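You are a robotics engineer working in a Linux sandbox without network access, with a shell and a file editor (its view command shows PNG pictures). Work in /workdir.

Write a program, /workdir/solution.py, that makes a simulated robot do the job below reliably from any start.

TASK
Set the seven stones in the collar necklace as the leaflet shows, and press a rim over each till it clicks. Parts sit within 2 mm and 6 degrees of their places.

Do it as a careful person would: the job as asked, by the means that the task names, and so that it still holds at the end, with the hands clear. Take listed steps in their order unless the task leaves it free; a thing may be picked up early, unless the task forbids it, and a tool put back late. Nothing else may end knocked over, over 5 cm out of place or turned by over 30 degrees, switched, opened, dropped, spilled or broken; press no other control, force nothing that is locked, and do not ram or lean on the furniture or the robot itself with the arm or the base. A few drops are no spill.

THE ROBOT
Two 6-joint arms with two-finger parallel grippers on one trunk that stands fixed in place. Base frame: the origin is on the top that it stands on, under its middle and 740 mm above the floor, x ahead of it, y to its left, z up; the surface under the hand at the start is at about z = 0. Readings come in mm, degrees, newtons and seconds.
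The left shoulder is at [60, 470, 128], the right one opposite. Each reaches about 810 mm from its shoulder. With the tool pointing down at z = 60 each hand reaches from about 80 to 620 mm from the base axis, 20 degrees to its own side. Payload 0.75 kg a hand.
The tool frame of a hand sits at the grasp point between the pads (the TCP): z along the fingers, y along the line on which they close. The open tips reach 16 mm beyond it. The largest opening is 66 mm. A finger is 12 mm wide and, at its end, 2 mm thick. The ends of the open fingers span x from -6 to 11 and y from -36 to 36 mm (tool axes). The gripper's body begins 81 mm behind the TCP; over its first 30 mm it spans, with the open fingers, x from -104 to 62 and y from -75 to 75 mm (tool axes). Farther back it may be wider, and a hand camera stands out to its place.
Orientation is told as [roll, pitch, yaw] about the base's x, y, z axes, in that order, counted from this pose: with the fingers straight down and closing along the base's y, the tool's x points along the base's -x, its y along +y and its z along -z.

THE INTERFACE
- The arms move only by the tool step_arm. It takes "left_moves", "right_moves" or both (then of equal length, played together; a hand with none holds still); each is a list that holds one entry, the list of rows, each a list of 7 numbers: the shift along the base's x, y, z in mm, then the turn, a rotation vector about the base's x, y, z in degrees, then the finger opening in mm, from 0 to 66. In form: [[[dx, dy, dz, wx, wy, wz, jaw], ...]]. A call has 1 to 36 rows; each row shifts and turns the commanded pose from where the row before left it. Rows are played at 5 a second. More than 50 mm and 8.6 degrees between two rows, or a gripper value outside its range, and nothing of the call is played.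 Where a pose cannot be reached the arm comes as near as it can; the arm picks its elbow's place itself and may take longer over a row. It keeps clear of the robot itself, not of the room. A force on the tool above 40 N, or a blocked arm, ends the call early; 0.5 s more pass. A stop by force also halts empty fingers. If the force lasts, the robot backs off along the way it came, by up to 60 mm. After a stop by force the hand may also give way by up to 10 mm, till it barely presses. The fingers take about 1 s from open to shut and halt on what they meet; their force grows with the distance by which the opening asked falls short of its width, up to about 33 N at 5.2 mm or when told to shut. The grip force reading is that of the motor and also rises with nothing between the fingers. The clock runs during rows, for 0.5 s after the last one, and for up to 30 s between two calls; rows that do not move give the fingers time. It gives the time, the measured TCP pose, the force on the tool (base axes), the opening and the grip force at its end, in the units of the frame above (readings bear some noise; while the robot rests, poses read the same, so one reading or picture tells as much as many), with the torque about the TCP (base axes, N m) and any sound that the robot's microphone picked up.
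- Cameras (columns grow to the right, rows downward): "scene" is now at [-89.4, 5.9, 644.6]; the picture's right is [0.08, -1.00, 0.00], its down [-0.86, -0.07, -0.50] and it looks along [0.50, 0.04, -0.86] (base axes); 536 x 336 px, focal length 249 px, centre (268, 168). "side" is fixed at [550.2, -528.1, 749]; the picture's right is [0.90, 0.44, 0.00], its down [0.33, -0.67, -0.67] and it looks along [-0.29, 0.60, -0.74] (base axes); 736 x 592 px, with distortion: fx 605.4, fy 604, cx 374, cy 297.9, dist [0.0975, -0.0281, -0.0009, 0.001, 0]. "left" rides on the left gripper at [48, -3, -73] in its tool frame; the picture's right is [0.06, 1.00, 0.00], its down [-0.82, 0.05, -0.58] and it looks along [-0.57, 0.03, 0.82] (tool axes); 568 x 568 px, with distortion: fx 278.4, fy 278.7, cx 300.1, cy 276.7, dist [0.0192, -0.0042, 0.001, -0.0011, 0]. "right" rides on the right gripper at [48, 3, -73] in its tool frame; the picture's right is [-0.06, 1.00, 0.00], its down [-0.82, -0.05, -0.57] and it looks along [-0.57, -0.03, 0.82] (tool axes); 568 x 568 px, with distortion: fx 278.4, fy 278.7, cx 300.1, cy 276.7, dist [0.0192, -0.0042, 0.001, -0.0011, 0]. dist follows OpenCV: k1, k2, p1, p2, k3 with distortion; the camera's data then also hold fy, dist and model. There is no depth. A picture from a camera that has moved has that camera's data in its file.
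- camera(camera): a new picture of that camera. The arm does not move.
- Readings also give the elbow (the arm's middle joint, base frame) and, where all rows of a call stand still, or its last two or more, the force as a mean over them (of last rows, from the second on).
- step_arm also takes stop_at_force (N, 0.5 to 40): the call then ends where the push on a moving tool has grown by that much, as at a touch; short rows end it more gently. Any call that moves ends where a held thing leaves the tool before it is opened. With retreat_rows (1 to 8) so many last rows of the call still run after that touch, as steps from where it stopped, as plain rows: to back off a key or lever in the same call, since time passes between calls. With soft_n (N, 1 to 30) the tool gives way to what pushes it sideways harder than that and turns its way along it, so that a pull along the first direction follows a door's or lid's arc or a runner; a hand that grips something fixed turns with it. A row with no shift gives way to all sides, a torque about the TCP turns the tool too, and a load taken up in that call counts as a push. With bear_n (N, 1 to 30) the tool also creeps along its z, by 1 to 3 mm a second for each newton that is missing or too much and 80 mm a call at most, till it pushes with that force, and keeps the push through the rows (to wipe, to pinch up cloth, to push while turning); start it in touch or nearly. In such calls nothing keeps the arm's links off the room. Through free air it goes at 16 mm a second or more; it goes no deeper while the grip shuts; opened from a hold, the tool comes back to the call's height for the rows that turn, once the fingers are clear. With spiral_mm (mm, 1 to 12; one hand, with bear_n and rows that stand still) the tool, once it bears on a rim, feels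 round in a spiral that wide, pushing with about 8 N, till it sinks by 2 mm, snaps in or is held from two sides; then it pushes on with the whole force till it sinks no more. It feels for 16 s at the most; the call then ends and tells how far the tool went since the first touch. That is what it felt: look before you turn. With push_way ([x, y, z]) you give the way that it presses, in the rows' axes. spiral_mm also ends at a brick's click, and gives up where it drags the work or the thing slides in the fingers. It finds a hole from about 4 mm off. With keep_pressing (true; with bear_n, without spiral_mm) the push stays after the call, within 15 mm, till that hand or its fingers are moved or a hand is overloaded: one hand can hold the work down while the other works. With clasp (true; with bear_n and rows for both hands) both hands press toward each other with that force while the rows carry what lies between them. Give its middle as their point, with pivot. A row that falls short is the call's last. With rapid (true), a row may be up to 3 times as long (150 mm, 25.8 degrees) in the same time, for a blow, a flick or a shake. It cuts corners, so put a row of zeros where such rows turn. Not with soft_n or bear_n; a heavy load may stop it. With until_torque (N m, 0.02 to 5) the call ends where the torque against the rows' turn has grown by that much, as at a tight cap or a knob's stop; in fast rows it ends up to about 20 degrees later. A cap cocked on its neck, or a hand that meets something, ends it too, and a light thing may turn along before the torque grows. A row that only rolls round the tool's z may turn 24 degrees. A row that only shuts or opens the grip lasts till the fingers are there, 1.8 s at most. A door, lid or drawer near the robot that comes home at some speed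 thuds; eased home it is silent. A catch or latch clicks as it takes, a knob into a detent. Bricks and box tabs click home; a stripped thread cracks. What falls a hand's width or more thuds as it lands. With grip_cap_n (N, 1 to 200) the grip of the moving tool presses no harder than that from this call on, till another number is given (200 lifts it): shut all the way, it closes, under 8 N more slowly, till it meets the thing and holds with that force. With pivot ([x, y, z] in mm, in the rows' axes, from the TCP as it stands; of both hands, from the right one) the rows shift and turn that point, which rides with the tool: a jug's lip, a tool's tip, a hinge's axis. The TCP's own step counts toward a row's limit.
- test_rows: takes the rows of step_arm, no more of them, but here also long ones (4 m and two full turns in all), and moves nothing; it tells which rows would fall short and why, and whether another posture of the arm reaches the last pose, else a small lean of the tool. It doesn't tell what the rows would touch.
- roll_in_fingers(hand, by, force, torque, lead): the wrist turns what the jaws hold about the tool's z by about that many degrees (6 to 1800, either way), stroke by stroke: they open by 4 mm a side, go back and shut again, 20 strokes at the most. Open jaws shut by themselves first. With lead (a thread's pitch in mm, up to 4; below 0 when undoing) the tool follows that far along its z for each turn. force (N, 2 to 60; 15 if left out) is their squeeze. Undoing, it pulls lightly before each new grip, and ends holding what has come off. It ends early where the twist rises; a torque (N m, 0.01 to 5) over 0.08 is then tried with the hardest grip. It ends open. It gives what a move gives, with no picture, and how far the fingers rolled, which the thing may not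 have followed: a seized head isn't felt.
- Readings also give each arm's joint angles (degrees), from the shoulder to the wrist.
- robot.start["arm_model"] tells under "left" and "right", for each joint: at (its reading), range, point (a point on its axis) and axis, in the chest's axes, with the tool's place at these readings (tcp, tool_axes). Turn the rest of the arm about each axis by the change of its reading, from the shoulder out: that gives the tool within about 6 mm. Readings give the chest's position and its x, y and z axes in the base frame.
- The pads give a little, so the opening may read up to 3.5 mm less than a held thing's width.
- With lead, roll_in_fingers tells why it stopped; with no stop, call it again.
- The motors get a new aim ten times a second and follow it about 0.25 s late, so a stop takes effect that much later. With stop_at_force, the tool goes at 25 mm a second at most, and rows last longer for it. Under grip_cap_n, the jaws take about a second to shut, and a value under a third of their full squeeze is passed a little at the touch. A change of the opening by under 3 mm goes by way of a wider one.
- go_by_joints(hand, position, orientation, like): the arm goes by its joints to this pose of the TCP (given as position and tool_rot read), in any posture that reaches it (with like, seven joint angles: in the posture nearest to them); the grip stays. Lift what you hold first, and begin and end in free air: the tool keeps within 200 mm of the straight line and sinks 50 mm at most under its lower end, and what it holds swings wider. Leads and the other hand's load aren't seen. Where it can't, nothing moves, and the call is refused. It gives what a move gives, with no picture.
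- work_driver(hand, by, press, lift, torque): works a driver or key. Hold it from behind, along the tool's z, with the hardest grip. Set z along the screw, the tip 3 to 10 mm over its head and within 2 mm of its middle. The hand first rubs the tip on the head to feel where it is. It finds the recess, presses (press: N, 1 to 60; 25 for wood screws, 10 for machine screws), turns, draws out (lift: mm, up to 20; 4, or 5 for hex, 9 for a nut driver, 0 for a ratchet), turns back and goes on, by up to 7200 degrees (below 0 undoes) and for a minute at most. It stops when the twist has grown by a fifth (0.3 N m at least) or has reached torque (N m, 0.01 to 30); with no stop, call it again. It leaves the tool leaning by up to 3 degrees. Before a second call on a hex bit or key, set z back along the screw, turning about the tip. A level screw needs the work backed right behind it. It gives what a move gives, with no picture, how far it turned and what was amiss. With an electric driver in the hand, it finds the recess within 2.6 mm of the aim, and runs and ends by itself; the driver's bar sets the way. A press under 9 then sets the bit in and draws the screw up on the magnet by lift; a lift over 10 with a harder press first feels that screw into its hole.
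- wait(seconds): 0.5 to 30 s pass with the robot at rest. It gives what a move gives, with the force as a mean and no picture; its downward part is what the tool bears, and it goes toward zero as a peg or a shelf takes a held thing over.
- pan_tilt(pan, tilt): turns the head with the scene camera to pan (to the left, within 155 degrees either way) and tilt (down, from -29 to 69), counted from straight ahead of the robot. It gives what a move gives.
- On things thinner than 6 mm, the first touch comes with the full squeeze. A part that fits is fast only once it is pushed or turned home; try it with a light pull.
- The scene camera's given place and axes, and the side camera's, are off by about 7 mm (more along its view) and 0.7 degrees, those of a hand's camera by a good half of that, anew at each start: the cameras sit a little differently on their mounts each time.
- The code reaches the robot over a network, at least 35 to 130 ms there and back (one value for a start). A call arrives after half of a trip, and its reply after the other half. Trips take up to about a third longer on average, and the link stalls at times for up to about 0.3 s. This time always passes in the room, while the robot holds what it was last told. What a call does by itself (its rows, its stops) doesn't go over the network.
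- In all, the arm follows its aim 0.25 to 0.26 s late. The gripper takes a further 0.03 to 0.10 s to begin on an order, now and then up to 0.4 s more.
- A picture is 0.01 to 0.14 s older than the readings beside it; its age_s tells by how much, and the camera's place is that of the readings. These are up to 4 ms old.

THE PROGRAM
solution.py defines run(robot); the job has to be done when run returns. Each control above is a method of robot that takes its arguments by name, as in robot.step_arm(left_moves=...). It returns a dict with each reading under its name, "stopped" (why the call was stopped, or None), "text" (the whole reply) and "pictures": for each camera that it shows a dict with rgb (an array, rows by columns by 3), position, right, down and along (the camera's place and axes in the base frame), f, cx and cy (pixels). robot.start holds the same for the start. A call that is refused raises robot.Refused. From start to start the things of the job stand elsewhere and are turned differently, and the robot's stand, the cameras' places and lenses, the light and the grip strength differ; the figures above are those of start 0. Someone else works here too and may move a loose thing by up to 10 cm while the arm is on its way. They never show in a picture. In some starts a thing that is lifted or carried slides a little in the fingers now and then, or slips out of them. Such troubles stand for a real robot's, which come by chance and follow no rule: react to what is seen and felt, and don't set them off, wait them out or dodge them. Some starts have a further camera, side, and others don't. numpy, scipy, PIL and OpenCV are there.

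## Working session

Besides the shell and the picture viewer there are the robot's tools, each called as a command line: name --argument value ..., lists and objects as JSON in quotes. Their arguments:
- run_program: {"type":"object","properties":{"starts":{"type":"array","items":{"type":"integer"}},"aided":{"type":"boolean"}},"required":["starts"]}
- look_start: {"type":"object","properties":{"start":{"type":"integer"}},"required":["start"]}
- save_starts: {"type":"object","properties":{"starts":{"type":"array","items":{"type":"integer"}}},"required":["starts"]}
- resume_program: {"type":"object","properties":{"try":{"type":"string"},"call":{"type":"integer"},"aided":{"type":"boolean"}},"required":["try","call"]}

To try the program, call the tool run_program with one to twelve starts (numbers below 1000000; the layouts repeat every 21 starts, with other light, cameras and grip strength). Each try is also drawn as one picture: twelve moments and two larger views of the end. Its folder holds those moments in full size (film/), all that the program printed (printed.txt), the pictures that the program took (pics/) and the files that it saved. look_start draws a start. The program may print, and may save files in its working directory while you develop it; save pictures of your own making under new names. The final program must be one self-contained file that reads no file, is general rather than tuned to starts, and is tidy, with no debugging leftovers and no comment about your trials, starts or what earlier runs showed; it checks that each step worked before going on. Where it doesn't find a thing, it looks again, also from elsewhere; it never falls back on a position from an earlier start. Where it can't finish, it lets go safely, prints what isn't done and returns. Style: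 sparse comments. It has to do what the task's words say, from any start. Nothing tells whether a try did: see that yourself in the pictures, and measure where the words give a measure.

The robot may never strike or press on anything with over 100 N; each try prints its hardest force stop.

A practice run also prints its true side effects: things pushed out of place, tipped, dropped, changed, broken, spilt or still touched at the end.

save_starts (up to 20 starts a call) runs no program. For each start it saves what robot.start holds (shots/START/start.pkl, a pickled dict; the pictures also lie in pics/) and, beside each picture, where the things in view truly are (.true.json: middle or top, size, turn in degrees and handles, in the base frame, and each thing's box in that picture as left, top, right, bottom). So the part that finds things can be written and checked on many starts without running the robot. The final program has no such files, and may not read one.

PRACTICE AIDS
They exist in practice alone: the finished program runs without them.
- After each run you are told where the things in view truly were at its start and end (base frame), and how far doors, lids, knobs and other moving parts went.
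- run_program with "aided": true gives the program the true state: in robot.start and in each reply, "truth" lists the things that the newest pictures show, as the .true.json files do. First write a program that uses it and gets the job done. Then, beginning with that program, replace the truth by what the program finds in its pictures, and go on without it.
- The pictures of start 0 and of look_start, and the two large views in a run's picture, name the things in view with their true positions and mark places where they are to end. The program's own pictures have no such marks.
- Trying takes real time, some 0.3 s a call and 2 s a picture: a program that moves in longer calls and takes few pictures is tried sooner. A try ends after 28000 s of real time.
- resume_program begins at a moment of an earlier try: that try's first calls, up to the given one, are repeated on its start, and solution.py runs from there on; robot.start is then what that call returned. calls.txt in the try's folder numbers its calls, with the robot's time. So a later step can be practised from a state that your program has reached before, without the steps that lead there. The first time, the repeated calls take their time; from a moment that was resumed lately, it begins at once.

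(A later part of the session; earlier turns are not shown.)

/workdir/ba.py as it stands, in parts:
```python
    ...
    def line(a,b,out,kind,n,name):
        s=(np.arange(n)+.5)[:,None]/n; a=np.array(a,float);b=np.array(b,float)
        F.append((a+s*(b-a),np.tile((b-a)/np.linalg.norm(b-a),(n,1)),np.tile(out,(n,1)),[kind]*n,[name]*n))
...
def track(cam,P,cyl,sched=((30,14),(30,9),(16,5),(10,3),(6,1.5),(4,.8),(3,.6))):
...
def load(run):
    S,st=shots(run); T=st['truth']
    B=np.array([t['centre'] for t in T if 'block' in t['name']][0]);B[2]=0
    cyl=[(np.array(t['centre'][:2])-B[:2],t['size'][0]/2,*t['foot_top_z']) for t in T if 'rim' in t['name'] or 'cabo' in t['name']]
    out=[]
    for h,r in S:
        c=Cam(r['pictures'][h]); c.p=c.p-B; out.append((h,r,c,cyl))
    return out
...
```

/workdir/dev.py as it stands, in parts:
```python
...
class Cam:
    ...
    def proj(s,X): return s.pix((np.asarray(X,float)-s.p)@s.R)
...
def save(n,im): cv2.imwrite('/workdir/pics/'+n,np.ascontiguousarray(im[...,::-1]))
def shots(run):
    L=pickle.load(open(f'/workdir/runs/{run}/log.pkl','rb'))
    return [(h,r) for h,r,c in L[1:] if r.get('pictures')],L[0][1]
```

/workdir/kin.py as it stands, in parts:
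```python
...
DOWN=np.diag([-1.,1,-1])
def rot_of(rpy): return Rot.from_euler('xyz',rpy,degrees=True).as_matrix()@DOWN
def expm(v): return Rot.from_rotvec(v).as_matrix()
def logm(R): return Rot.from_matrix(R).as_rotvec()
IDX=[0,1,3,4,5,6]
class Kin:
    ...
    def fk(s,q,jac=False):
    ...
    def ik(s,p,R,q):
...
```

View /workdir/pics/a.png

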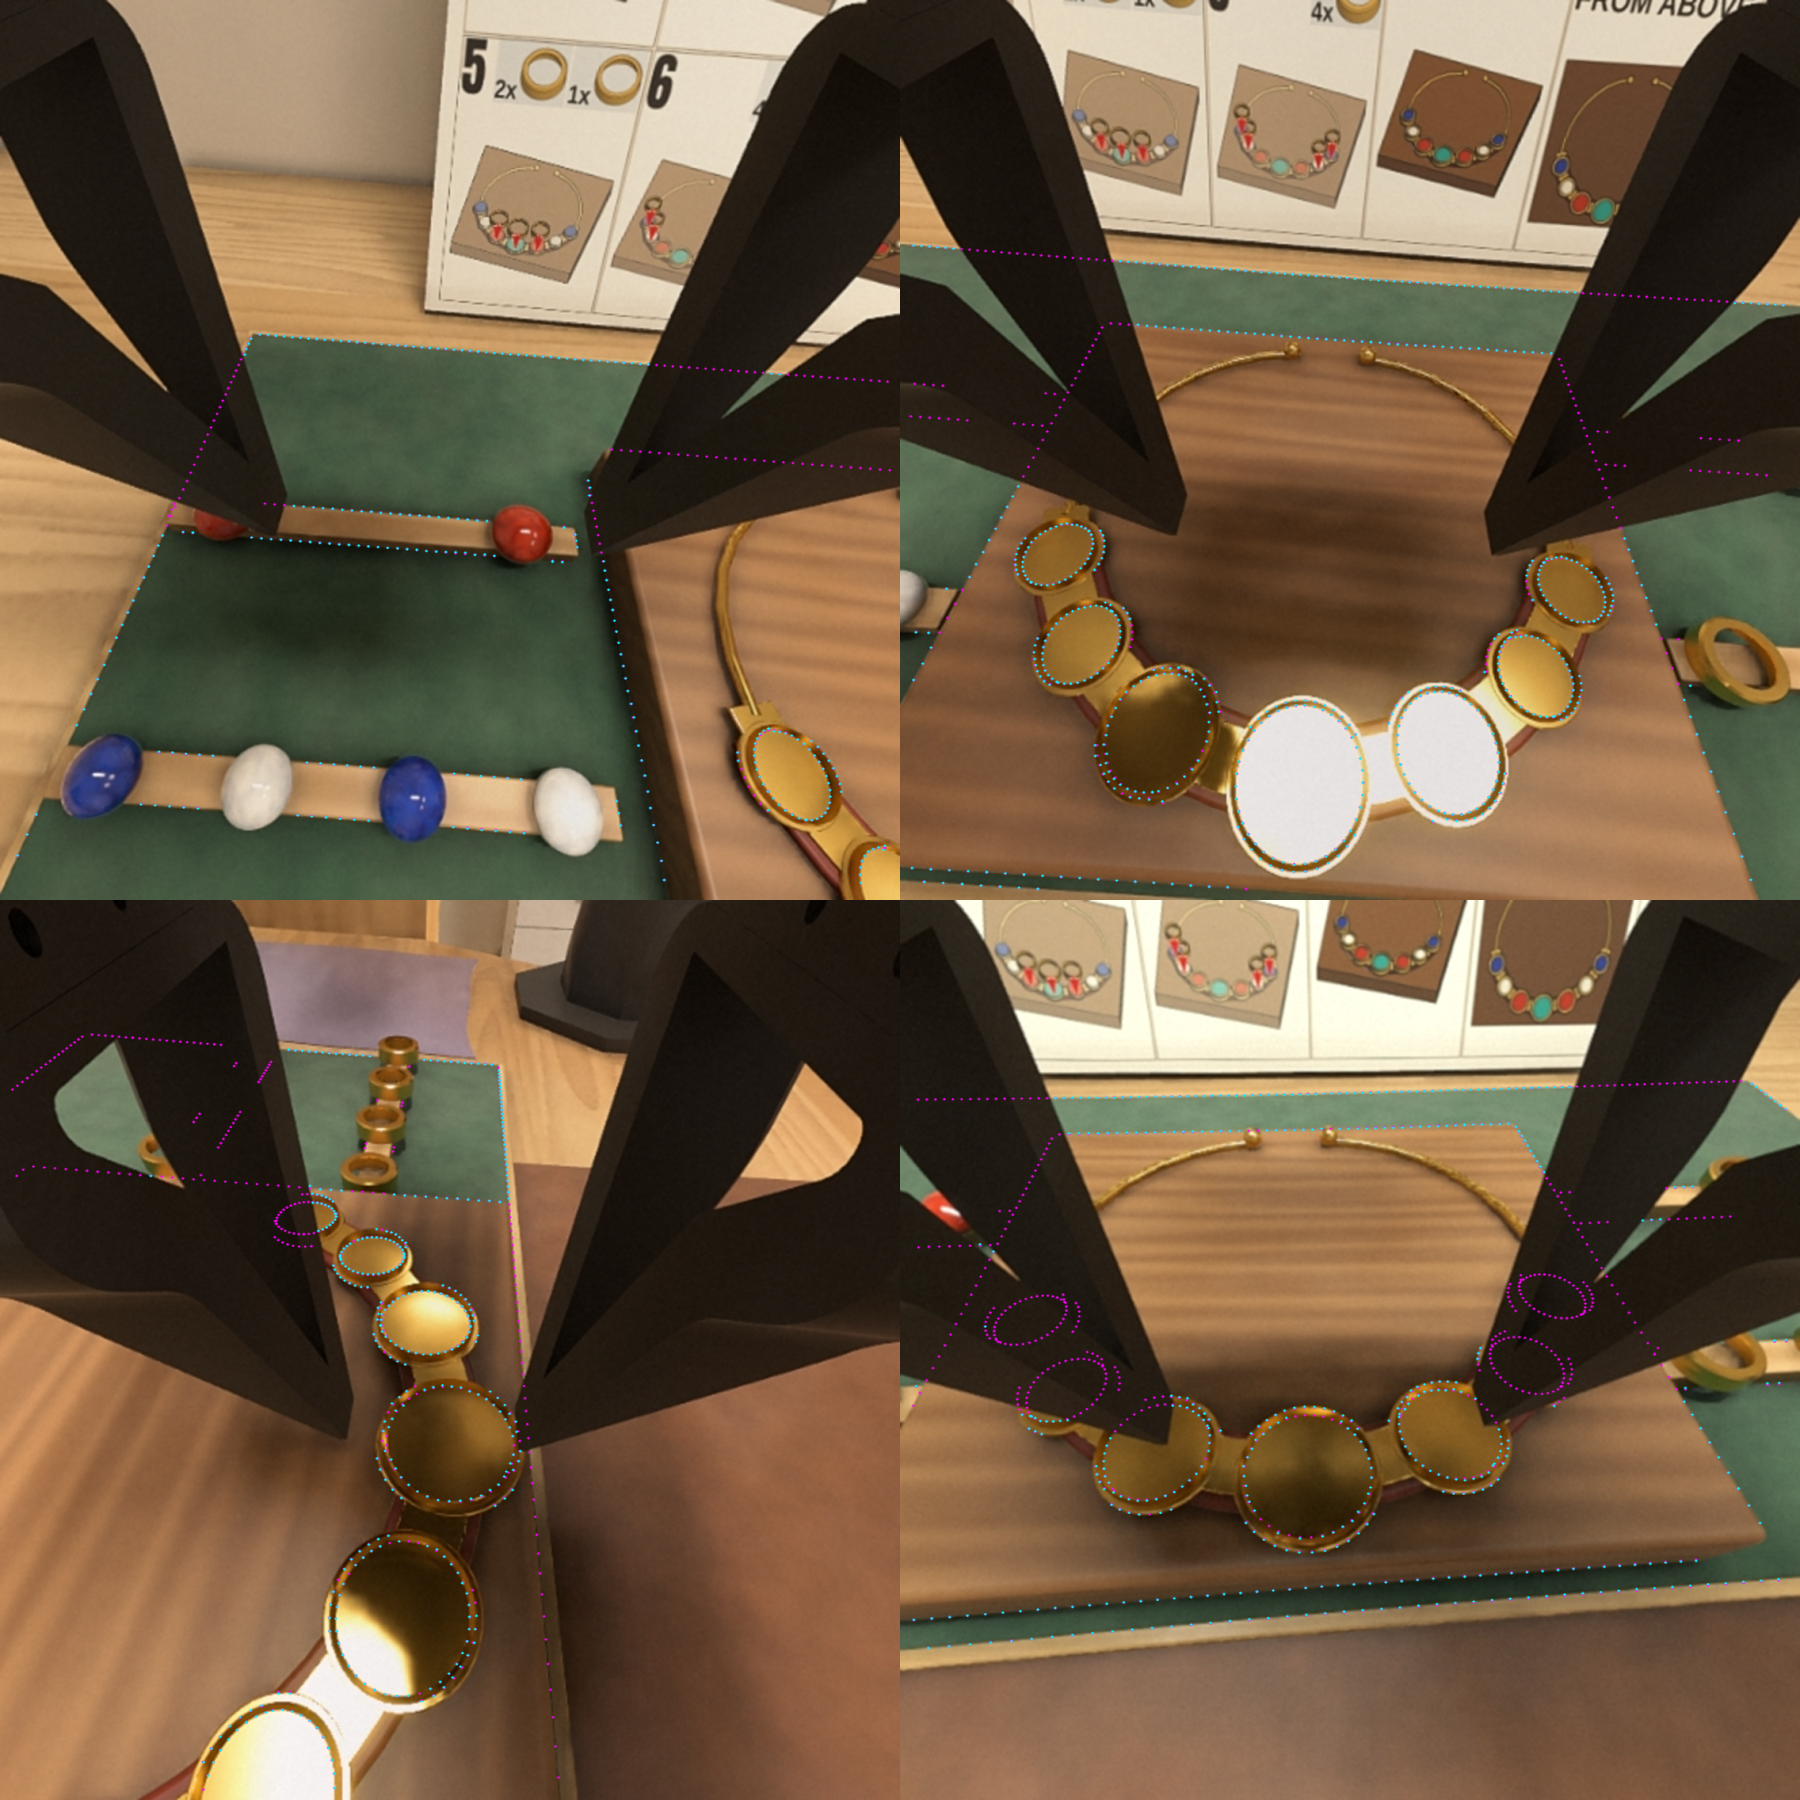

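```bash
cd /workdir; python3 - <<'E'
import json,numpy as np
P=json.load(open('P.json'))
P.update(mxn=-101,mxf=181,my=296,bx=95,by=107.5,ox=0,oy=0,c0x=-74)
for i,a in((1,25),(2,46.5),(3,66.5)):
    P[f'c{i}x']=12-86*np.cos(np.radians(a));P[f'c{i}y']=86*np.sin(np.radians(a))
json.dump(P,open('P.json','w'))
E
sed -i "s/^free=.*/free=[k for k in P if k not in('mz','wr','wx','wiz','mxn','mxf','my','ox','oy') and k[0]!='c']/" ba2.py
python3 ba2.py "[1,.7,.6]" | tail -2
cat > a4.py <<'E'
from ba import *
from scipy.optimize import least_squares
D=pickle.load(open('D.pkl','rb'))
for run in('005_start0','005_start6','005_start15'):
  S,st=shots(run); B=np.array([t['centre'] for t in st['truth'] if 'block' in t['name']][0]);B[2]=0
  for h in('left','right'):
    K=Kin(st,h); M=[]
    for rn,hh,r,c,c2,cyl,o in D:
        if rn!=run or hh!=h: continue
        p=np.array(r[h+'_position']);R=rot_of(r[h+'_tool_rot'])
        q=K.ik(p,R,np.radians(r[h+'_joint angles'])[IDX])
        M.append((q,R.T@(c.p+B-p),R.T@c.R,c2,np.array(r[h+'_ft_force'])))
    mp=np.mean([m[1] for m in M],0); mR=Rot.from_matrix([m[2] for m in M]).mean().as_matrix()
    def f(x,pr=True):
        e=[]
        for q,_,_,c2,F in M:
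            p,R,J=K.fk(q,True)
            dq=np.radians(x[:6]+x[12:18]*J[2]/500)
            p,R=K.fk(q+dq)
            cp=p+R@(mp+x[6:9]);cR=R@mR@expm(np.radians(x[9:12]))
            tp=c2.p+B+c2.R@(mR.T@-(mp+x[6:9]))
            e.append(np.r_[p-tp,np.degrees(logm(cR@c2.R.T))*3])
        return np.r_[np.ravel(e),x[:6]/3*.5,x[6:9]/3*.5,x[9:12]/.4*.5,x[12:]/1*.5] if pr else np.array(e)
    s=least_squares(f,np.zeros(18))
    print(run,h,mp,s.x[:6],s.x[6:9],s.x[9:12],s.x[12:],'rms',f(s.x,0).std(0)/[1,1,1,3,3,3])
    if run=='005_start0': print(f(s.x,0)/[1,1,1,3,3,3]); print(mR)
E
python3 a4.py
```

```text
0.6 {'rw': 6.25, 'ry0': 120.27, 'ry1': 291.71, 'rz': 16.41, 'bx': 95.07, 'by': 107.57, 'bz': 32.59, 'br': 3.56, 'fl': 1.14, 'fz': 40.36, 'fl2': 2.72, 'fz2': 36.92, 'wi': 0.27, 'wz': 37.82, 'wi2': 0.4, 'wt': 40.07}
{'blockb': (1217, 0.04, 0.24), 'blockt': (3945, 0.0, 0.22), 'flange_f': (3842, -0.0, 0.38), 'flange_n': (2570, -0.04, 0.44), 'floor_f': (7905, 0.02, 0.3), 'floor_n': (5945, 0.03, 0.38), 'matt': (6361, -0.04, 0.17), 'railb': (1306, 0.18, 0.35), 'railt': (1214, -0.09, 0.24)}
005_start0 left [ 47.8   -2.48 -72.38] [ 0.29 -1.53  0.05  1.11 -1.13 -0.09] [-0.05  1.96  5.87] [-0.14 -0.29 -0.2 ] [ 0.   -0.74 -0.38 -0.98 -0.89 -0.  ] rms [0.48 0.85 0.26 0.1  0.07 0.06]
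[[-0.05 -0.53 -0.47 -0.03 -0.1  -0.06]
 [-0.04 -0.98  0.35 -0.08 -0.1   0.04]
 [-0.47 -0.93 -0.02  0.13 -0.07  0.03]
 [-0.41 -0.7   0.06  0.13 -0.03 -0.  ]
 [-0.29 -0.38 -0.14  0.12  0.01  0.03]
 [-0.29  0.02 -0.16  0.15 -0.09  0.08]
 [ 0.22  0.34 -0.13  0.11  0.05  0.04]
 [ 0.83  0.22  0.12  0.13  0.06 -0.02]
 [ 0.46  0.38  0.33  0.1   0.04  0.  ]
 [ 0.34 -0.07  0.35  0.1   0.08 -0.09]
 [ 0.19 -1.61  0.27 -0.03  0.   -0.13]
 [-0.34  0.3   0.38  0.04 -0.13 -0.08]
 [ 1.19  2.01 -0.21 -0.21  0.09  0.06]]
[[ 0.06 -0.82 -0.57]
 [ 1.    0.05  0.04]
 [-0.   -0.57  0.82]]
005_start0 right [ 47.99   2.94 -74.49] [ 0.27 -0.49 -0.12 -0.03 -0.39  0.75] [0.46 0.2  6.93] [-0.14 -0.11 -0.06] [ 0.   -0.05 -0.58 -0.53 -0.25 -0.  ] rms [0.35 0.46 0.27 0.09 0.09 0.11]
[[-0.23  0.78  0.12 -0.06  0.1   0.17]
 [-0.01  0.01  0.42  0.15  0.1   0.15]
 [-0.52  0.8  -0.   -0.15  0.02  0.08]
 [-0.32  0.2  -0.03 -0.05 -0.08 -0.04]
 [-0.18  0.03  0.02  0.02 -0.06 -0.02]
 [ 0.19 -0.29 -0.17 -0.03 -0.17 -0.08]
 [ 0.35 -0.07 -0.08 -0.07 -0.06 -0.12]
 [ 0.36 -0.1  -0.07 -0.06 -0.01 -0.08]
 [ 0.19 -0.31  0.23 -0.01 -0.01 -0.19]
 [-0.45  0.42  0.11 -0.09 -0.06  0.02]
 [ 0.42  0.4   0.36 -0.01  0.03 -0.05]
 [-0.07 -0.11  0.22  0.21 -0.23  0.09]
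 [ 0.65 -1.   -0.71 -0.04  0.01  0.08]]
[[-0.06 -0.82 -0.57]
 [ 1.   -0.05 -0.03]
 [-0.   -0.57  0.82]]
005_start6 left [ 47.28  -2.69 -72.4 ] [-0.58 -1.55  1.22  1.66 -1.08 -0.94] [-2.71  0.84  3.2 ] [0.58 0.38 0.28] [-0.   -0.72  0.1   0.78 -0.04  0.  ] rms [0.76 0.28 0.39 0.14 1.14 0.1 ]
005_start6 right [ 47.62   3.25 -74.42] [-0.24 -1.89  0.56  1.84 -0.5   1.25] [-1.86  0.53  0.46] [-0.2   0.34  0.27] [ 0.   -1.21  0.47 -1.46 -0.44 -0.  ] rms [0.48 0.5  1.26 0.25 0.11 0.05]
005_start15 left [ 48.13  -3.29 -72.53] [-0.04  1.32 -0.83 -1.87  2.25 -1.15] [-0.89  0.42  2.13] [-0.26  0.18  0.16] [-0.    0.61  0.4   0.65  0.49  0.  ] rms [0.42 0.66 0.25 0.1  0.07 0.04]
005_start15 right [ 47.61   2.49 -74.59] [ 0.17  0.75 -0.76 -1.16  0.79 -2.02] [ 0.51  2.42 -6.89] [-0.37 -0.14 -0.14] [ 0.    0.25 -0.42  0.46  0.03  0.  ] rms [0.25 0.37 0.23 0.06 0.08 0.04]
```

```bash
cd /workdir; cat > e4.py <<'E'
import pickle
LOG=[]
def run(robot):
    st=robot.start
    cmd={h:(np.array(st[h+'_position'],float),rot_of(st[h+'_tool_rot'])) for h in ('left','right')}
    LOG.append(('start',st,None))
    B=np.array([t['centre'] for t in st['truth'] if 'block' in t['name']][0]); B[2]=0
    def go(h,p,yaw,jaw=40.,pic=True,tilt=0,also=None):
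        p=B+p; R=expm([0,0,np.radians(yaw)])@expm([0,np.radians(tilt),0])@DOWN
        w=np.degrees(logm(R@cmd[h][1].T))
        n=max(2,int(np.linalg.norm(p-cmd[h][0])/30)+1,int(np.linalg.norm(w)/6)+1)
        d=(p-cmd[h][0])/n
        r=robot.step_arm(**{h+'_moves':[[[*map(float,d),*map(float,w/n),jaw]]*n+[[0,0,0,0,0,0,jaw]]*5]})
        cmd[h]=(p,R)
        if pic: r['pictures']=robot.camera(camera=h)['pictures']
        if also: r['pictures'].update(robot.camera(camera=also)['pictures'])
        print(h,p,yaw,r[h+'_position'],r[h+'_tool_rot'],r['stopped'])
        LOG.append((h,r,dict(cmd)))
    go('right',[0,-300,220],0,66.,False)
    h='left'
    go(h,[-60,220,160],0,66.)
    go(h,[-110,220,100],0,66.,tilt=-45)
    go(h,[-115,235,55],0,66.,tilt=-45)
    go(h,[-60,185,65],0,66.,tilt=-50)
    go(h,[-35,205,65],0,66.,tilt=-45)
    go(h,[35,262,65],0,66.,tilt=-48)
    go(h,[35,220,150],0,66.)
    go(h,[-10,60,100],0,66.)
    h='right'
    go(h,[-10,-190,150],90,66.,tilt=-20)
    go(h,[-10,-110,100],90,66.,tilt=-45)
    go(h,[-10,-50,85],90,66.,tilt=-48,also='left')
    go('left',[-10,60,100],0,30.,also='right')
    go('left',[-10,60,100],-90,66.,also='right')
    go('left',[-10,60,100],-90,30.,also='right')
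    go('left',[-10,60,100],-90,10.,also='right')
    go('left',[-10,60,100],-90,0.,also='right')
    go(h,[-10,-130,100],90,66.,tilt=-45)
    go(h,[-35,-170,65],90,66.,tilt=-45)
    pickle.dump(LOG,open('log.pkl','wb'))
E
cat kin.py e4.py > solution.py
```

```text
(no output)
```

run_program --starts '[13]' --aided true

```text
start 13: the program ran to its end; ended at 53 s after 43 calls; force stops 0; side effects: none; picture: runs/006_start13/film.png
truly, at the start (base frame, mm): turquoise cabochon middle [251.0, 265.0, 14.0], turned -139.0 degrees; carnelian cabochon middle [390.0, 298.0, 22.0], turned 127.0 degrees; carnelian cabochon middle [390.0, 174.0, 22.0], turned 164.0 degrees; moonstone cabochon middle [300.0, 259.0, 22.0], turned -159.0 degrees; moonstone cabochon middle [300.0, 167.0, 22.0], turned -122.0 degrees; lapis cabochon middle [300.0, 213.0, 22.0], turned -85.0 degrees; lapis cabochon middle [300.0, 305.0, 22.0], turned -48.0 degrees; large bezel rim middle [390.0, -176.0, 20.0], turned 90.0 degrees; medium bezel rim middle [390.0, -114.0, 20.0], turned 90.0 degrees; medium bezel rim middle [390.0, -238.0, 20.0], turned 90.0 degrees; small bezel rim middle [300.0, -245.0, 20.0], turned 90.0 degrees; small bezel rim middle [300.0, -199.0, 20.0], turned 90.0 degrees; small bezel rim middle [300.0, -153.0, 20.0], turned 90.0 degrees; small bezel rim middle [300.0, -107.0, 20.0], turned 90.0 degrees; collar setting block middle [335.0, 30.0, 24.0], turned -90.0 degrees; green work board middle [375.0, 30.0, 8.0], turned -90.0 degrees
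truly, at the end (base frame, mm): turquoise cabochon middle [251.0, 265.0, 14.0], turned -139.0 degrees; carnelian cabochon middle [390.0, 298.0, 22.0], turned 127.0 degrees; carnelian cabochon middle [390.0, 174.0, 22.0], turned 164.0 degrees; moonstone cabochon middle [300.0, 259.0, 22.0], turned -159.0 degrees; moonstone cabochon middle [300.0, 167.0, 22.0], turned -122.0 degrees; lapis cabochon middle [300.0, 213.0, 22.0], turned -85.0 degrees; lapis cabochon middle [300.0, 305.0, 22.0], turned -48.0 degrees; large bezel rim middle [390.0, -176.0, 20.0], turned 90.0 degrees; medium bezel rim middle [390.0, -114.0, 20.0], turned 90.0 degrees; medium bezel rim middle [390.0, -238.0, 20.0], turned 90.0 degrees; small bezel rim middle [300.0, -245.0, 20.0], turned 90.0 degrees; small bezel rim middle [300.0, -199.0, 20.0], turned 90.0 degrees; small bezel rim middle [300.0, -153.0, 20.0], turned 90.0 degrees; small bezel rim middle [300.0, -107.0, 20.0], turned 90.0 degrees; collar setting block middle [335.0, 30.0, 24.0], turned -90.0 degrees; green work board middle [375.0, 30.0, 8.0], turned -90.0 degrees
right [ 335. -270.  220.] 0 [339.0, -270.0, 224.4] [0.1, 0.9, -0.2] None
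left [275. 250. 160.] 0 [275.7, 250.4, 157.3] [0.5, 0.5, -0.3] None
left [225. 250. 100.] 0 [224.0, 250.0, 104.1] [-0.7, -45.1, 0.2] None
left [220. 265.  55.] 0 [219.7, 264.5, 62.1] [-0.4, -45.4, 0.2] None
left [275. 215.  65.] 0 [271.0, 217.8, 66.6] [0.3, -50.3, -0.4] None
left [300. 235.  65.] 0 [296.0, 235.8, 60.8] [1.3, -45.3, -1.3] None
left [370. 292.  65.] 0 [367.1, 294.7, 60.3] [0.9, -47.5, -0.9] None
left [370. 250. 150.] 0 [366.7, 250.4, 151.0] [-0.3, -0.5, 0.0] None
left [325.  90. 100.] 0 [321.7, 93.4, 102.1] [0.0, -0.1, -0.1] None
right [ 325. -160.  150.] 90 [323.6, -165.1, 158.9] [1.8, -20.1, 89.6] None
right [325. -80. 100.] 90 [323.4, -80.5, 110.6] [1.4, -45.5, 89.8] None
right [325. -20.  85.] 90 [321.7, -24.7, 89.3] [2.4, -47.7, 89.3] None
left [325.  90. 100.] 0 [322.1, 92.0, 102.5] [0.0, -0.2, -0.2] None
left [325.  90. 100.] -90 [322.2, 91.0, 98.6] [-1.0, -0.1, -90.0] None
left [325.  90. 100.] -90 [322.8, 90.6, 98.0] [-0.9, -0.2, -90.0] None
left [325.  90. 100.] -90 [321.9, 91.2, 98.0] [-1.2, 0.0, -90.0] None
left [325.  90. 100.] -90 [322.1, 91.1, 97.7] [-1.2, 0.0, -89.9] None
right [ 325. -100.  100.] 90 [323.7, -102.1, 95.0] [3.6, -44.6, 88.3] None
right [ 300. -140.   65.] 90 [297.0, -142.8, 64.9] [3.4, -44.5, 88.8] None
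```

```bash
cd /workdir; cat > a5.py <<'E'
from dev import *
S,st=shots('006_start13')
def cr(i,h,box,s): 
    m=S[i][1]['pictures'][h]['rgb'][::-1,::-1][box[1]:box[3],box[0]:box[2]]; return cv2.resize(m,None,fx=s,fy=s,interpolation=cv2.INTER_CUBIC)
full=(0,0,568,568)
save('a.png',np.vstack([np.hstack([cr(i,'left',full,1) for i in(2,3,4)]),np.hstack([cr(5,'left',full,1),cr(10,'right',full,1),cr(11,'right',full,1)]),np.hstack([cr(i,'right',full,1) for i in(12,13,15)])]))
E
python3 a5.py
```

```text
(no output)
```

View /workdir/pics/a.png

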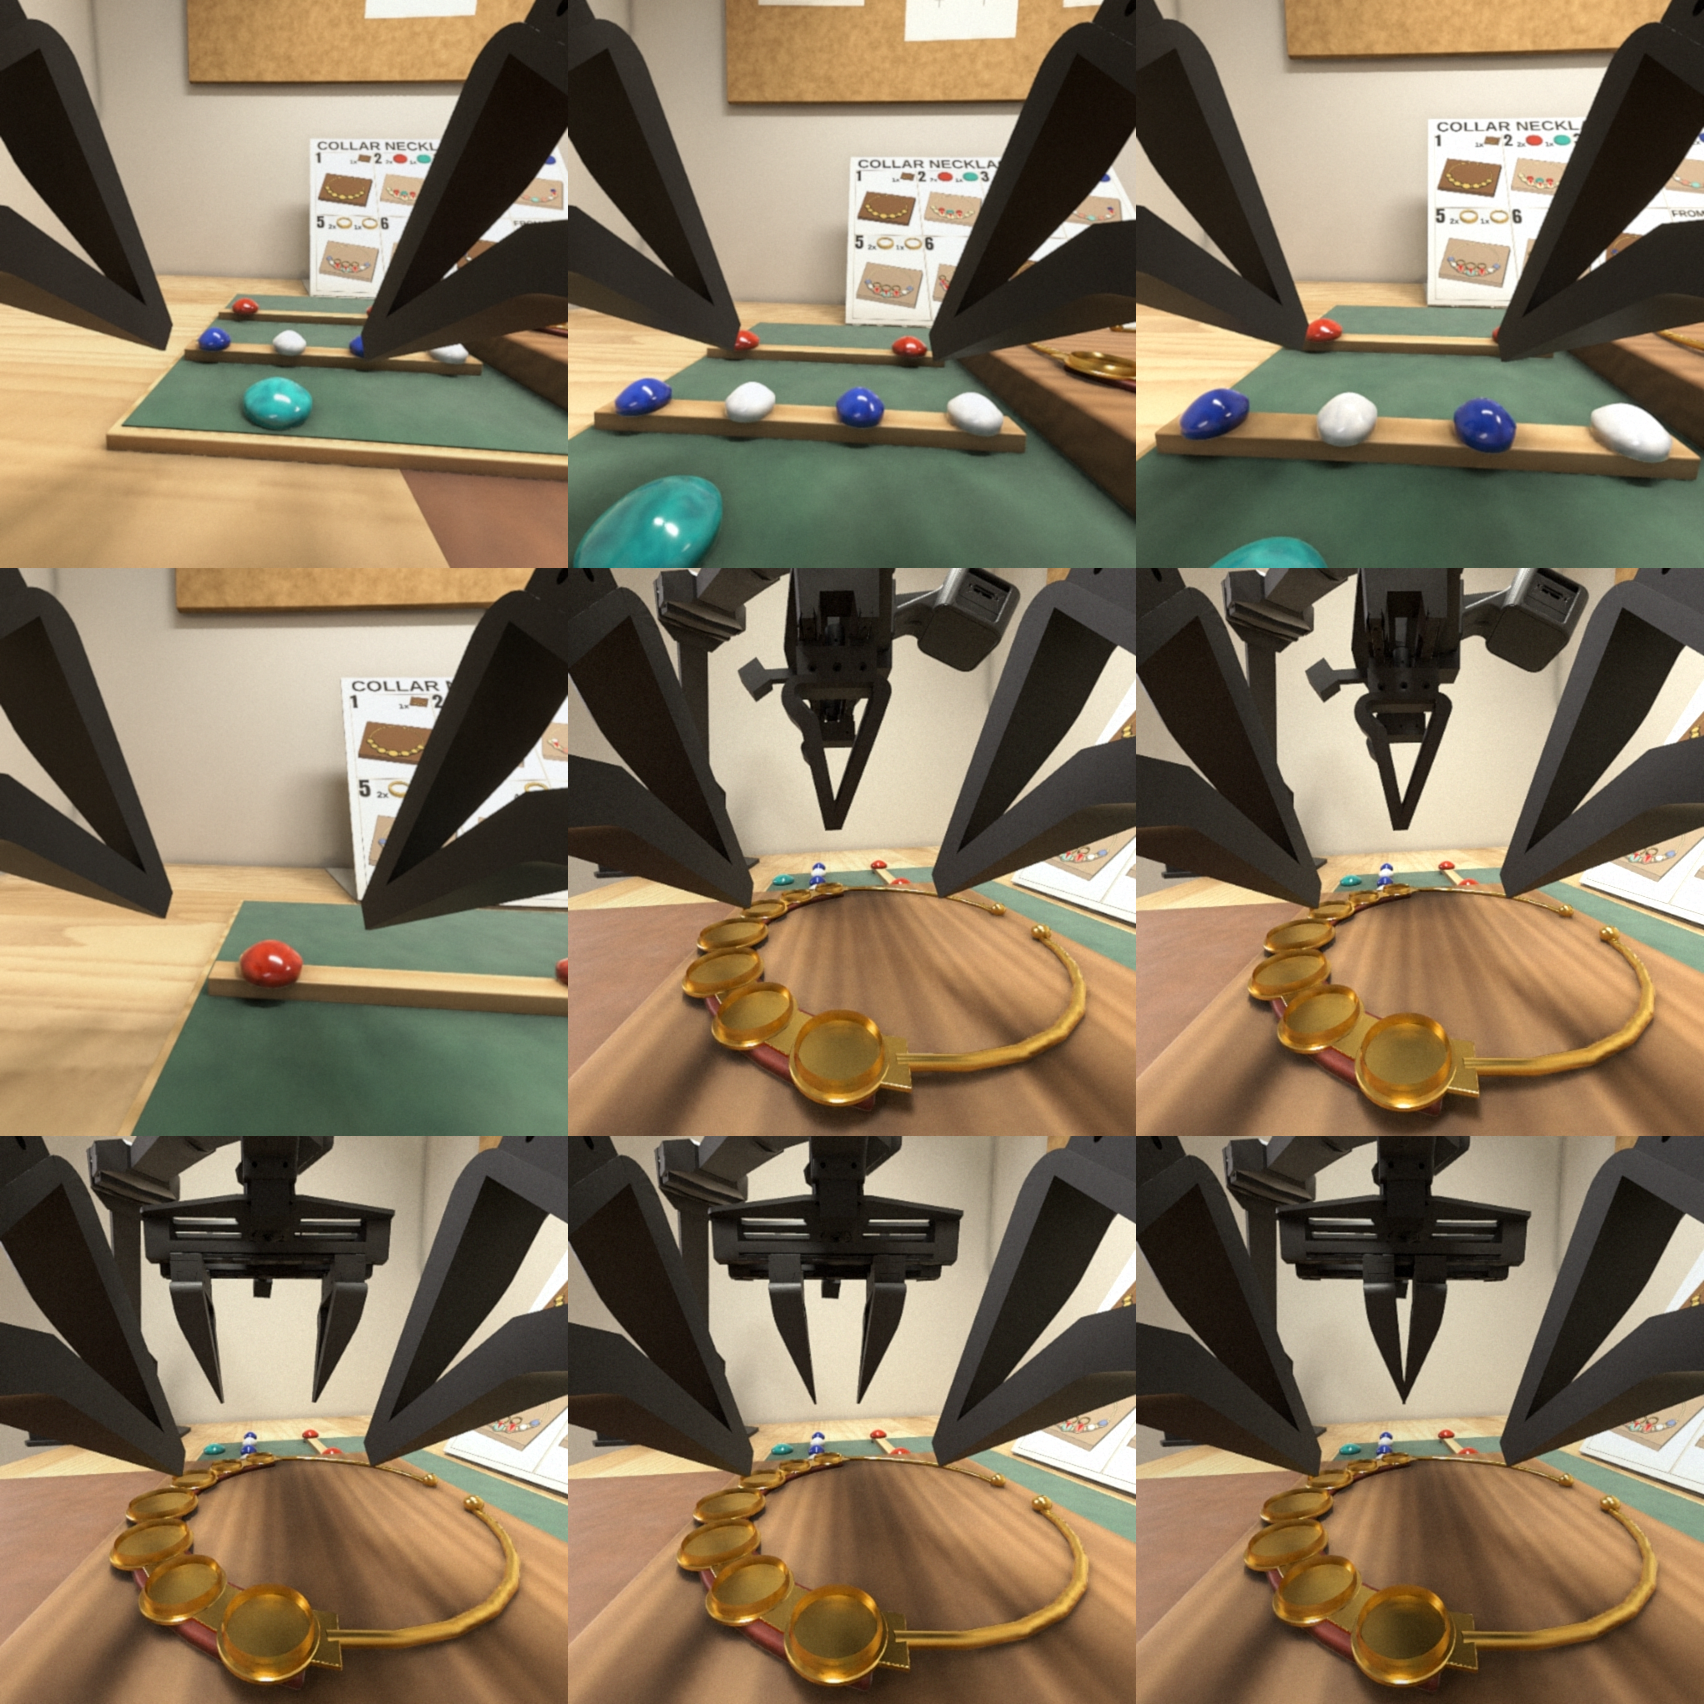

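```bash
cd /workdir; cat >> a5.py <<'E'
W=np.zeros((1600,1600,3),np.uint8)
def put(m,x,y): W[y:y+m.shape[0],x:x+m.shape[1]]=m
put(cr(3,'left',(150,370,330,440),8),0,0)
put(cr(2,'left',(235,365,325,440),6),0,560)
put(cr(5,'left',(225,360,315,435),6),540,560)
put(cr(10,'right',(200,420,360,550),4),0,1020)
put(cr(10,'right',(235,200,305,270),7),1100,560)
put(cr(15,'right',(235,200,305,275),7),1100,1060)
put(cr(14,'right',(235,200,305,275),6),660,1060)
save('a.png',W)
E
python3 a5.py
```

```text
(no output)
```

View /workdir/pics/a.png

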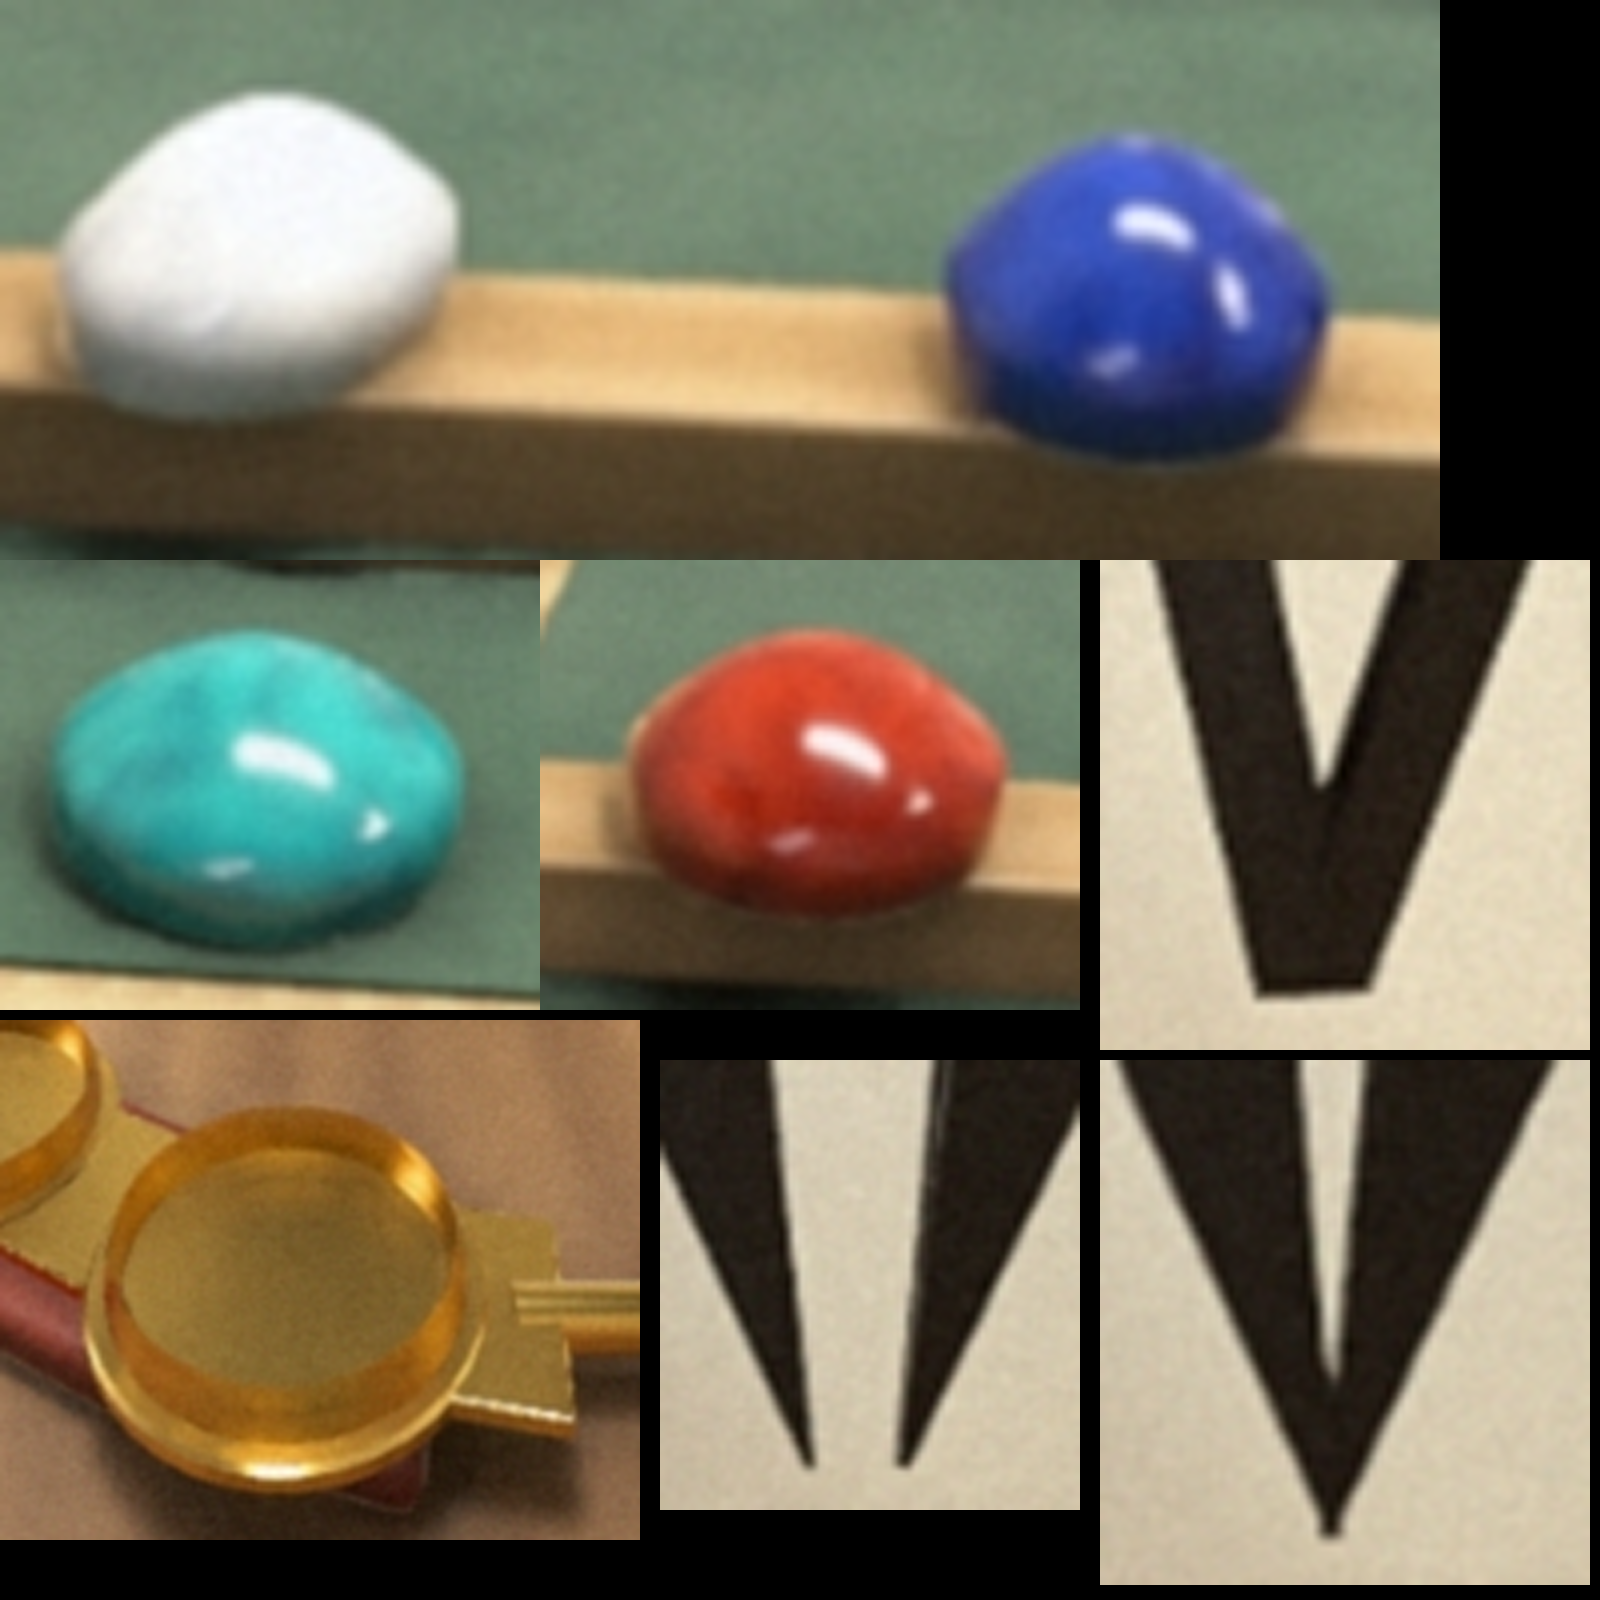

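```bash
cd /workdir; cat > a6.py <<'E'
from ba import *
from scipy.optimize import least_squares
S,st=shots('006_start13'); L=load('006_start13')
B=np.array([335,30,0.])
from scipy.ndimage import map_coordinates
cams=[]
corr=None
for i,(h,r,c,cyl) in enumerate(L[:7]):
    c1=copy.copy(c)
    if corr is not None: c1.R=corr[0]@c.R; c1.p=c.p+corr[1]
    c2,o=track(c1,P,cyl); corr=(c2.R@c.R.T,c2.p-c.p)
    print(i,len(o['idx']),o['res'].std(),c2.p-c.p,np.degrees(logm(c2.R@c.R.T))); cams.append((c2,o))
pickle.dump(cams,open('cams13.pkl','wb'))
# back-project each stone outline on the vertical plane through its middle
W=[]
for name,ci in(('turq',2),('lapi',3),('moon',3),('lapi',4),('moon',4),('carn',5)):
    c=cams[ci][0]
    T=[t for t in st['truth'] if t['name'].startswith(name)]
    t=min(T,key=lambda t:np.linalg.norm(c.proj(np.array(t['centre'])-B)-c.c))
    C=np.array(t['centre'])-B; C[2]=t['foot_top_z'][0]
    v=C-c.p; el=np.degrees(np.arctan2(-v[2],np.hypot(*v[:2]))); v[2]=0; v/=np.linalg.norm(v); u=np.cross(v,[0,0,1])
    a,z=np.meshgrid(np.arange(-20,20,.075),np.arange(18,-10,-.075))
    uv=c.proj(C+a[...,None]*u+z[...,None]*np.array([0,0,1])).astype(np.float32)
    im=cv2.remap(c.rgb,uv[...,0],uv[...,1],cv2.INTER_CUBIC)
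    for k in range(-20,20,5): cv2.line(im,(int((k+20)/.075),0),(int((k+20)/.075),400),(0,0,0))
    for k in range(-8,18,4): cv2.line(im,(0,int((18-k)/.075)),(600,int((18-k)/.075)),(255,255,0) if k==0 else (0,0,0))
    cv2.putText(im,f'{name} {el:.0f}',(5,20),0,.7,(255,255,255)); W.append(im)
save('a.png',np.vstack([np.hstack(W[:3]),np.hstack(W[3:])]))
E
python3 a6.py
```

```text
0 419 0.23389062257949506 [2.29 1.65 0.59] [-0.74  0.64 -0.58]
1 300 0.3693563653193732 [3.38 3.63 1.92] [1.03 0.81 0.62]
2 180 0.3704952987683217 [4.02 3.19 2.07] [1.2  0.69 0.9 ]
3 180 0.4572443192112546 [2.17 6.56 2.92] [0.73 0.62 0.49]
4 159 0.28791763098234785 [2.69 3.87 1.46] [0.78 0.46 0.71]
5 118 0.2538673334677544 [-0.34  1.2   5.63] [0.91 0.97 1.27]
6 232 0.27309465504362695 [2.98 2.17 0.52] [-0.93  0.41 -0.63]
```

View /workdir/pics/a.png

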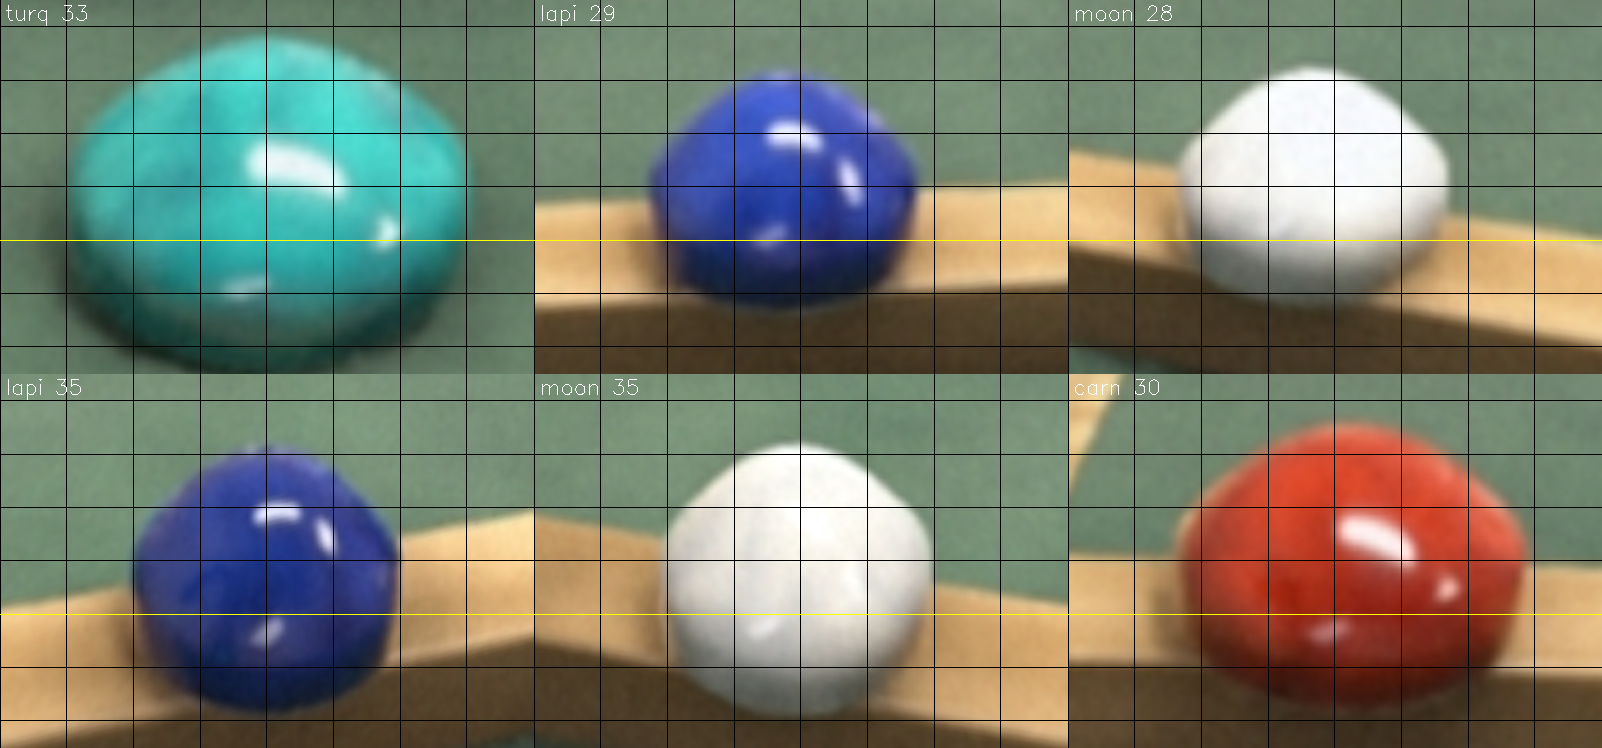

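```bash
cd /workdir; cat > a7.py <<'E'
import pickle,numpy as np,sys
from kin import *
np.set_printoptions(precision=2,suppress=True,linewidth=220,floatmode='fixed',sign=' ')
for run in('004_start0','004_start5'):
  L=pickle.load(open('runs/'+run+'/log.pkl','rb')); st=L[0][1]
  for h in('left','right'):
    K=Kin(st,h); A=[];b=[];E=[];DQ=[];tags=[];TAU=[];MM=[];qp=None
    for tag,r,cmd in L[1:]:
        q=np.radians(r[h+'_joint angles'])[IDX]
        qm=K.ik(np.array(r[h+'_position']),rot_of(r[h+'_tool_rot']),q)
        qc=K.ik(*cmd[h],q); J=K.fk(qm,True)[2].copy(); J[:3]/=1000
        G=-np.linalg.inv(J.T)
        A.append(np.c_[G[:3]*(qc-qm),np.eye(3)]); b.append(r[h+'_ft_force']); E.append(np.degrees(qc-qm)); tags.append(tag)
        MM.append(r[h+'_moment'])
        DQ.append(np.degrees(qm-qp) if qp is not None else qm*0); qp=qm
    A=np.vstack(A);b=np.ravel(b);x=np.linalg.lstsq(A,b,rcond=None)[0]
    print(run,h,'kp',x,'res',(A@x-b).reshape(-1,3).std(0))
    E=np.array(E);DQ=np.array(DQ); tri=np.array([t.startswith('tri') for t in tags]); i=np.arange(len(E))
    up=tri&(((i>2)&(i<13))|(i>46)); dn=tri&(i>22)&(i<37)
    print('   up',E[up].mean(0),E[up].std(0),'\n   dn',E[dn].mean(0),E[dn].std(0),'\n   w',(E[up].mean(0)-E[dn].mean(0))/2)
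    print('   corr',np.corrcoef(np.r_[E[up]-E[up].mean(0),E[dn]-E[dn].mean(0)].T)[[1,1,2,0],[2,4,4,5]], 'auto',[np.corrcoef(E[up][:-1,k],E[up][1:,k])[0,1].round(2) for k in range(6)])
E
python3 a7.py
```

```text
004_start0 left kp [  50.18   58.86   98.70    3.96 -157.49   10.63    2.60   -3.67   -0.00] res [ 1.53  2.57  1.75]
   up [-0.14  1.08 -0.21  0.32  0.40 -0.13] [ 0.08  0.10  0.14  0.08  0.14  0.19] 
   dn [-0.40 -1.05 -0.90  0.25 -0.07 -0.46] [ 0.12  0.13  0.12  0.08  0.10  0.24] 
   w [ 0.13  1.06  0.34  0.04  0.24  0.17]
   corr [-0.71  0.66 -0.62  0.75] auto [np.float64(0.56), np.float64(0.34), np.float64(0.4), np.float64(0.42), np.float64(0.42), np.float64(0.78)]
004_start0 right kp [  94.09   69.70  158.50  -70.14 -129.51  -19.96    5.19   10.78    3.25] res [ 1.37  2.59  1.35]
   up [ 0.13  1.61 -0.35  0.21  0.13  0.06] [ 0.09  0.36  0.14  0.10  0.13  0.14] 
   dn [ 0.02 -0.34 -1.14 -0.22 -0.29  0.08] [ 0.07  0.08  0.11  0.07  0.08  0.11] 
   w [ 0.06  0.98  0.39  0.21  0.21 -0.01]
   corr [-0.35  0.64 -0.61  0.28] auto [np.float64(0.75), np.float64(0.95), np.float64(0.49), np.float64(0.63), np.float64(0.65), np.float64(0.29)]
004_start5 left kp [  60.42   70.42  141.01   67.29 -213.71  -10.06    2.88   -4.44    2.97] res [ 1.37  2.23  1.74]
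   up [-0.19  1.15  0.10  0.53 -0.08 -0.24] [ 0.08  0.14  0.14  0.08  0.13  0.15] 
   dn [-0.35 -1.05 -0.70  0.28 -0.30 -0.43] [ 0.08  0.09  0.13  0.07  0.11  0.14] 
   w [ 0.08  1.10  0.40  0.13  0.11  0.09]
   corr [-0.73  0.46 -0.62  0.37] auto [np.float64(0.01), np.float64(0.36), np.float64(0.29), np.float64(-0.67), np.float64(0.33), np.float64(0.73)]
004_start5 right kp [  72.81   56.91  152.98 -142.25 -158.73  -13.82    5.38   10.50    3.24] res [ 1.58  2.67  1.49]
   up [ 0.11  1.76 -0.41  0.22  0.14  0.00] [ 0.08  0.40  0.13  0.11  0.10  0.18] 
   dn [-0.11 -0.30 -1.03 -0.01 -0.28  0.09] [ 0.11  0.12  0.18  0.10  0.16  0.13] 
   w [ 0.11  1.03  0.31  0.11  0.21 -0.04]
   corr [-0.30  0.54 -0.65  0.61] auto [np.float64(0.21), np.float64(0.96), np.float64(0.37), np.float64(0.21), np.float64(0.5), np.float64(0.67)]
```

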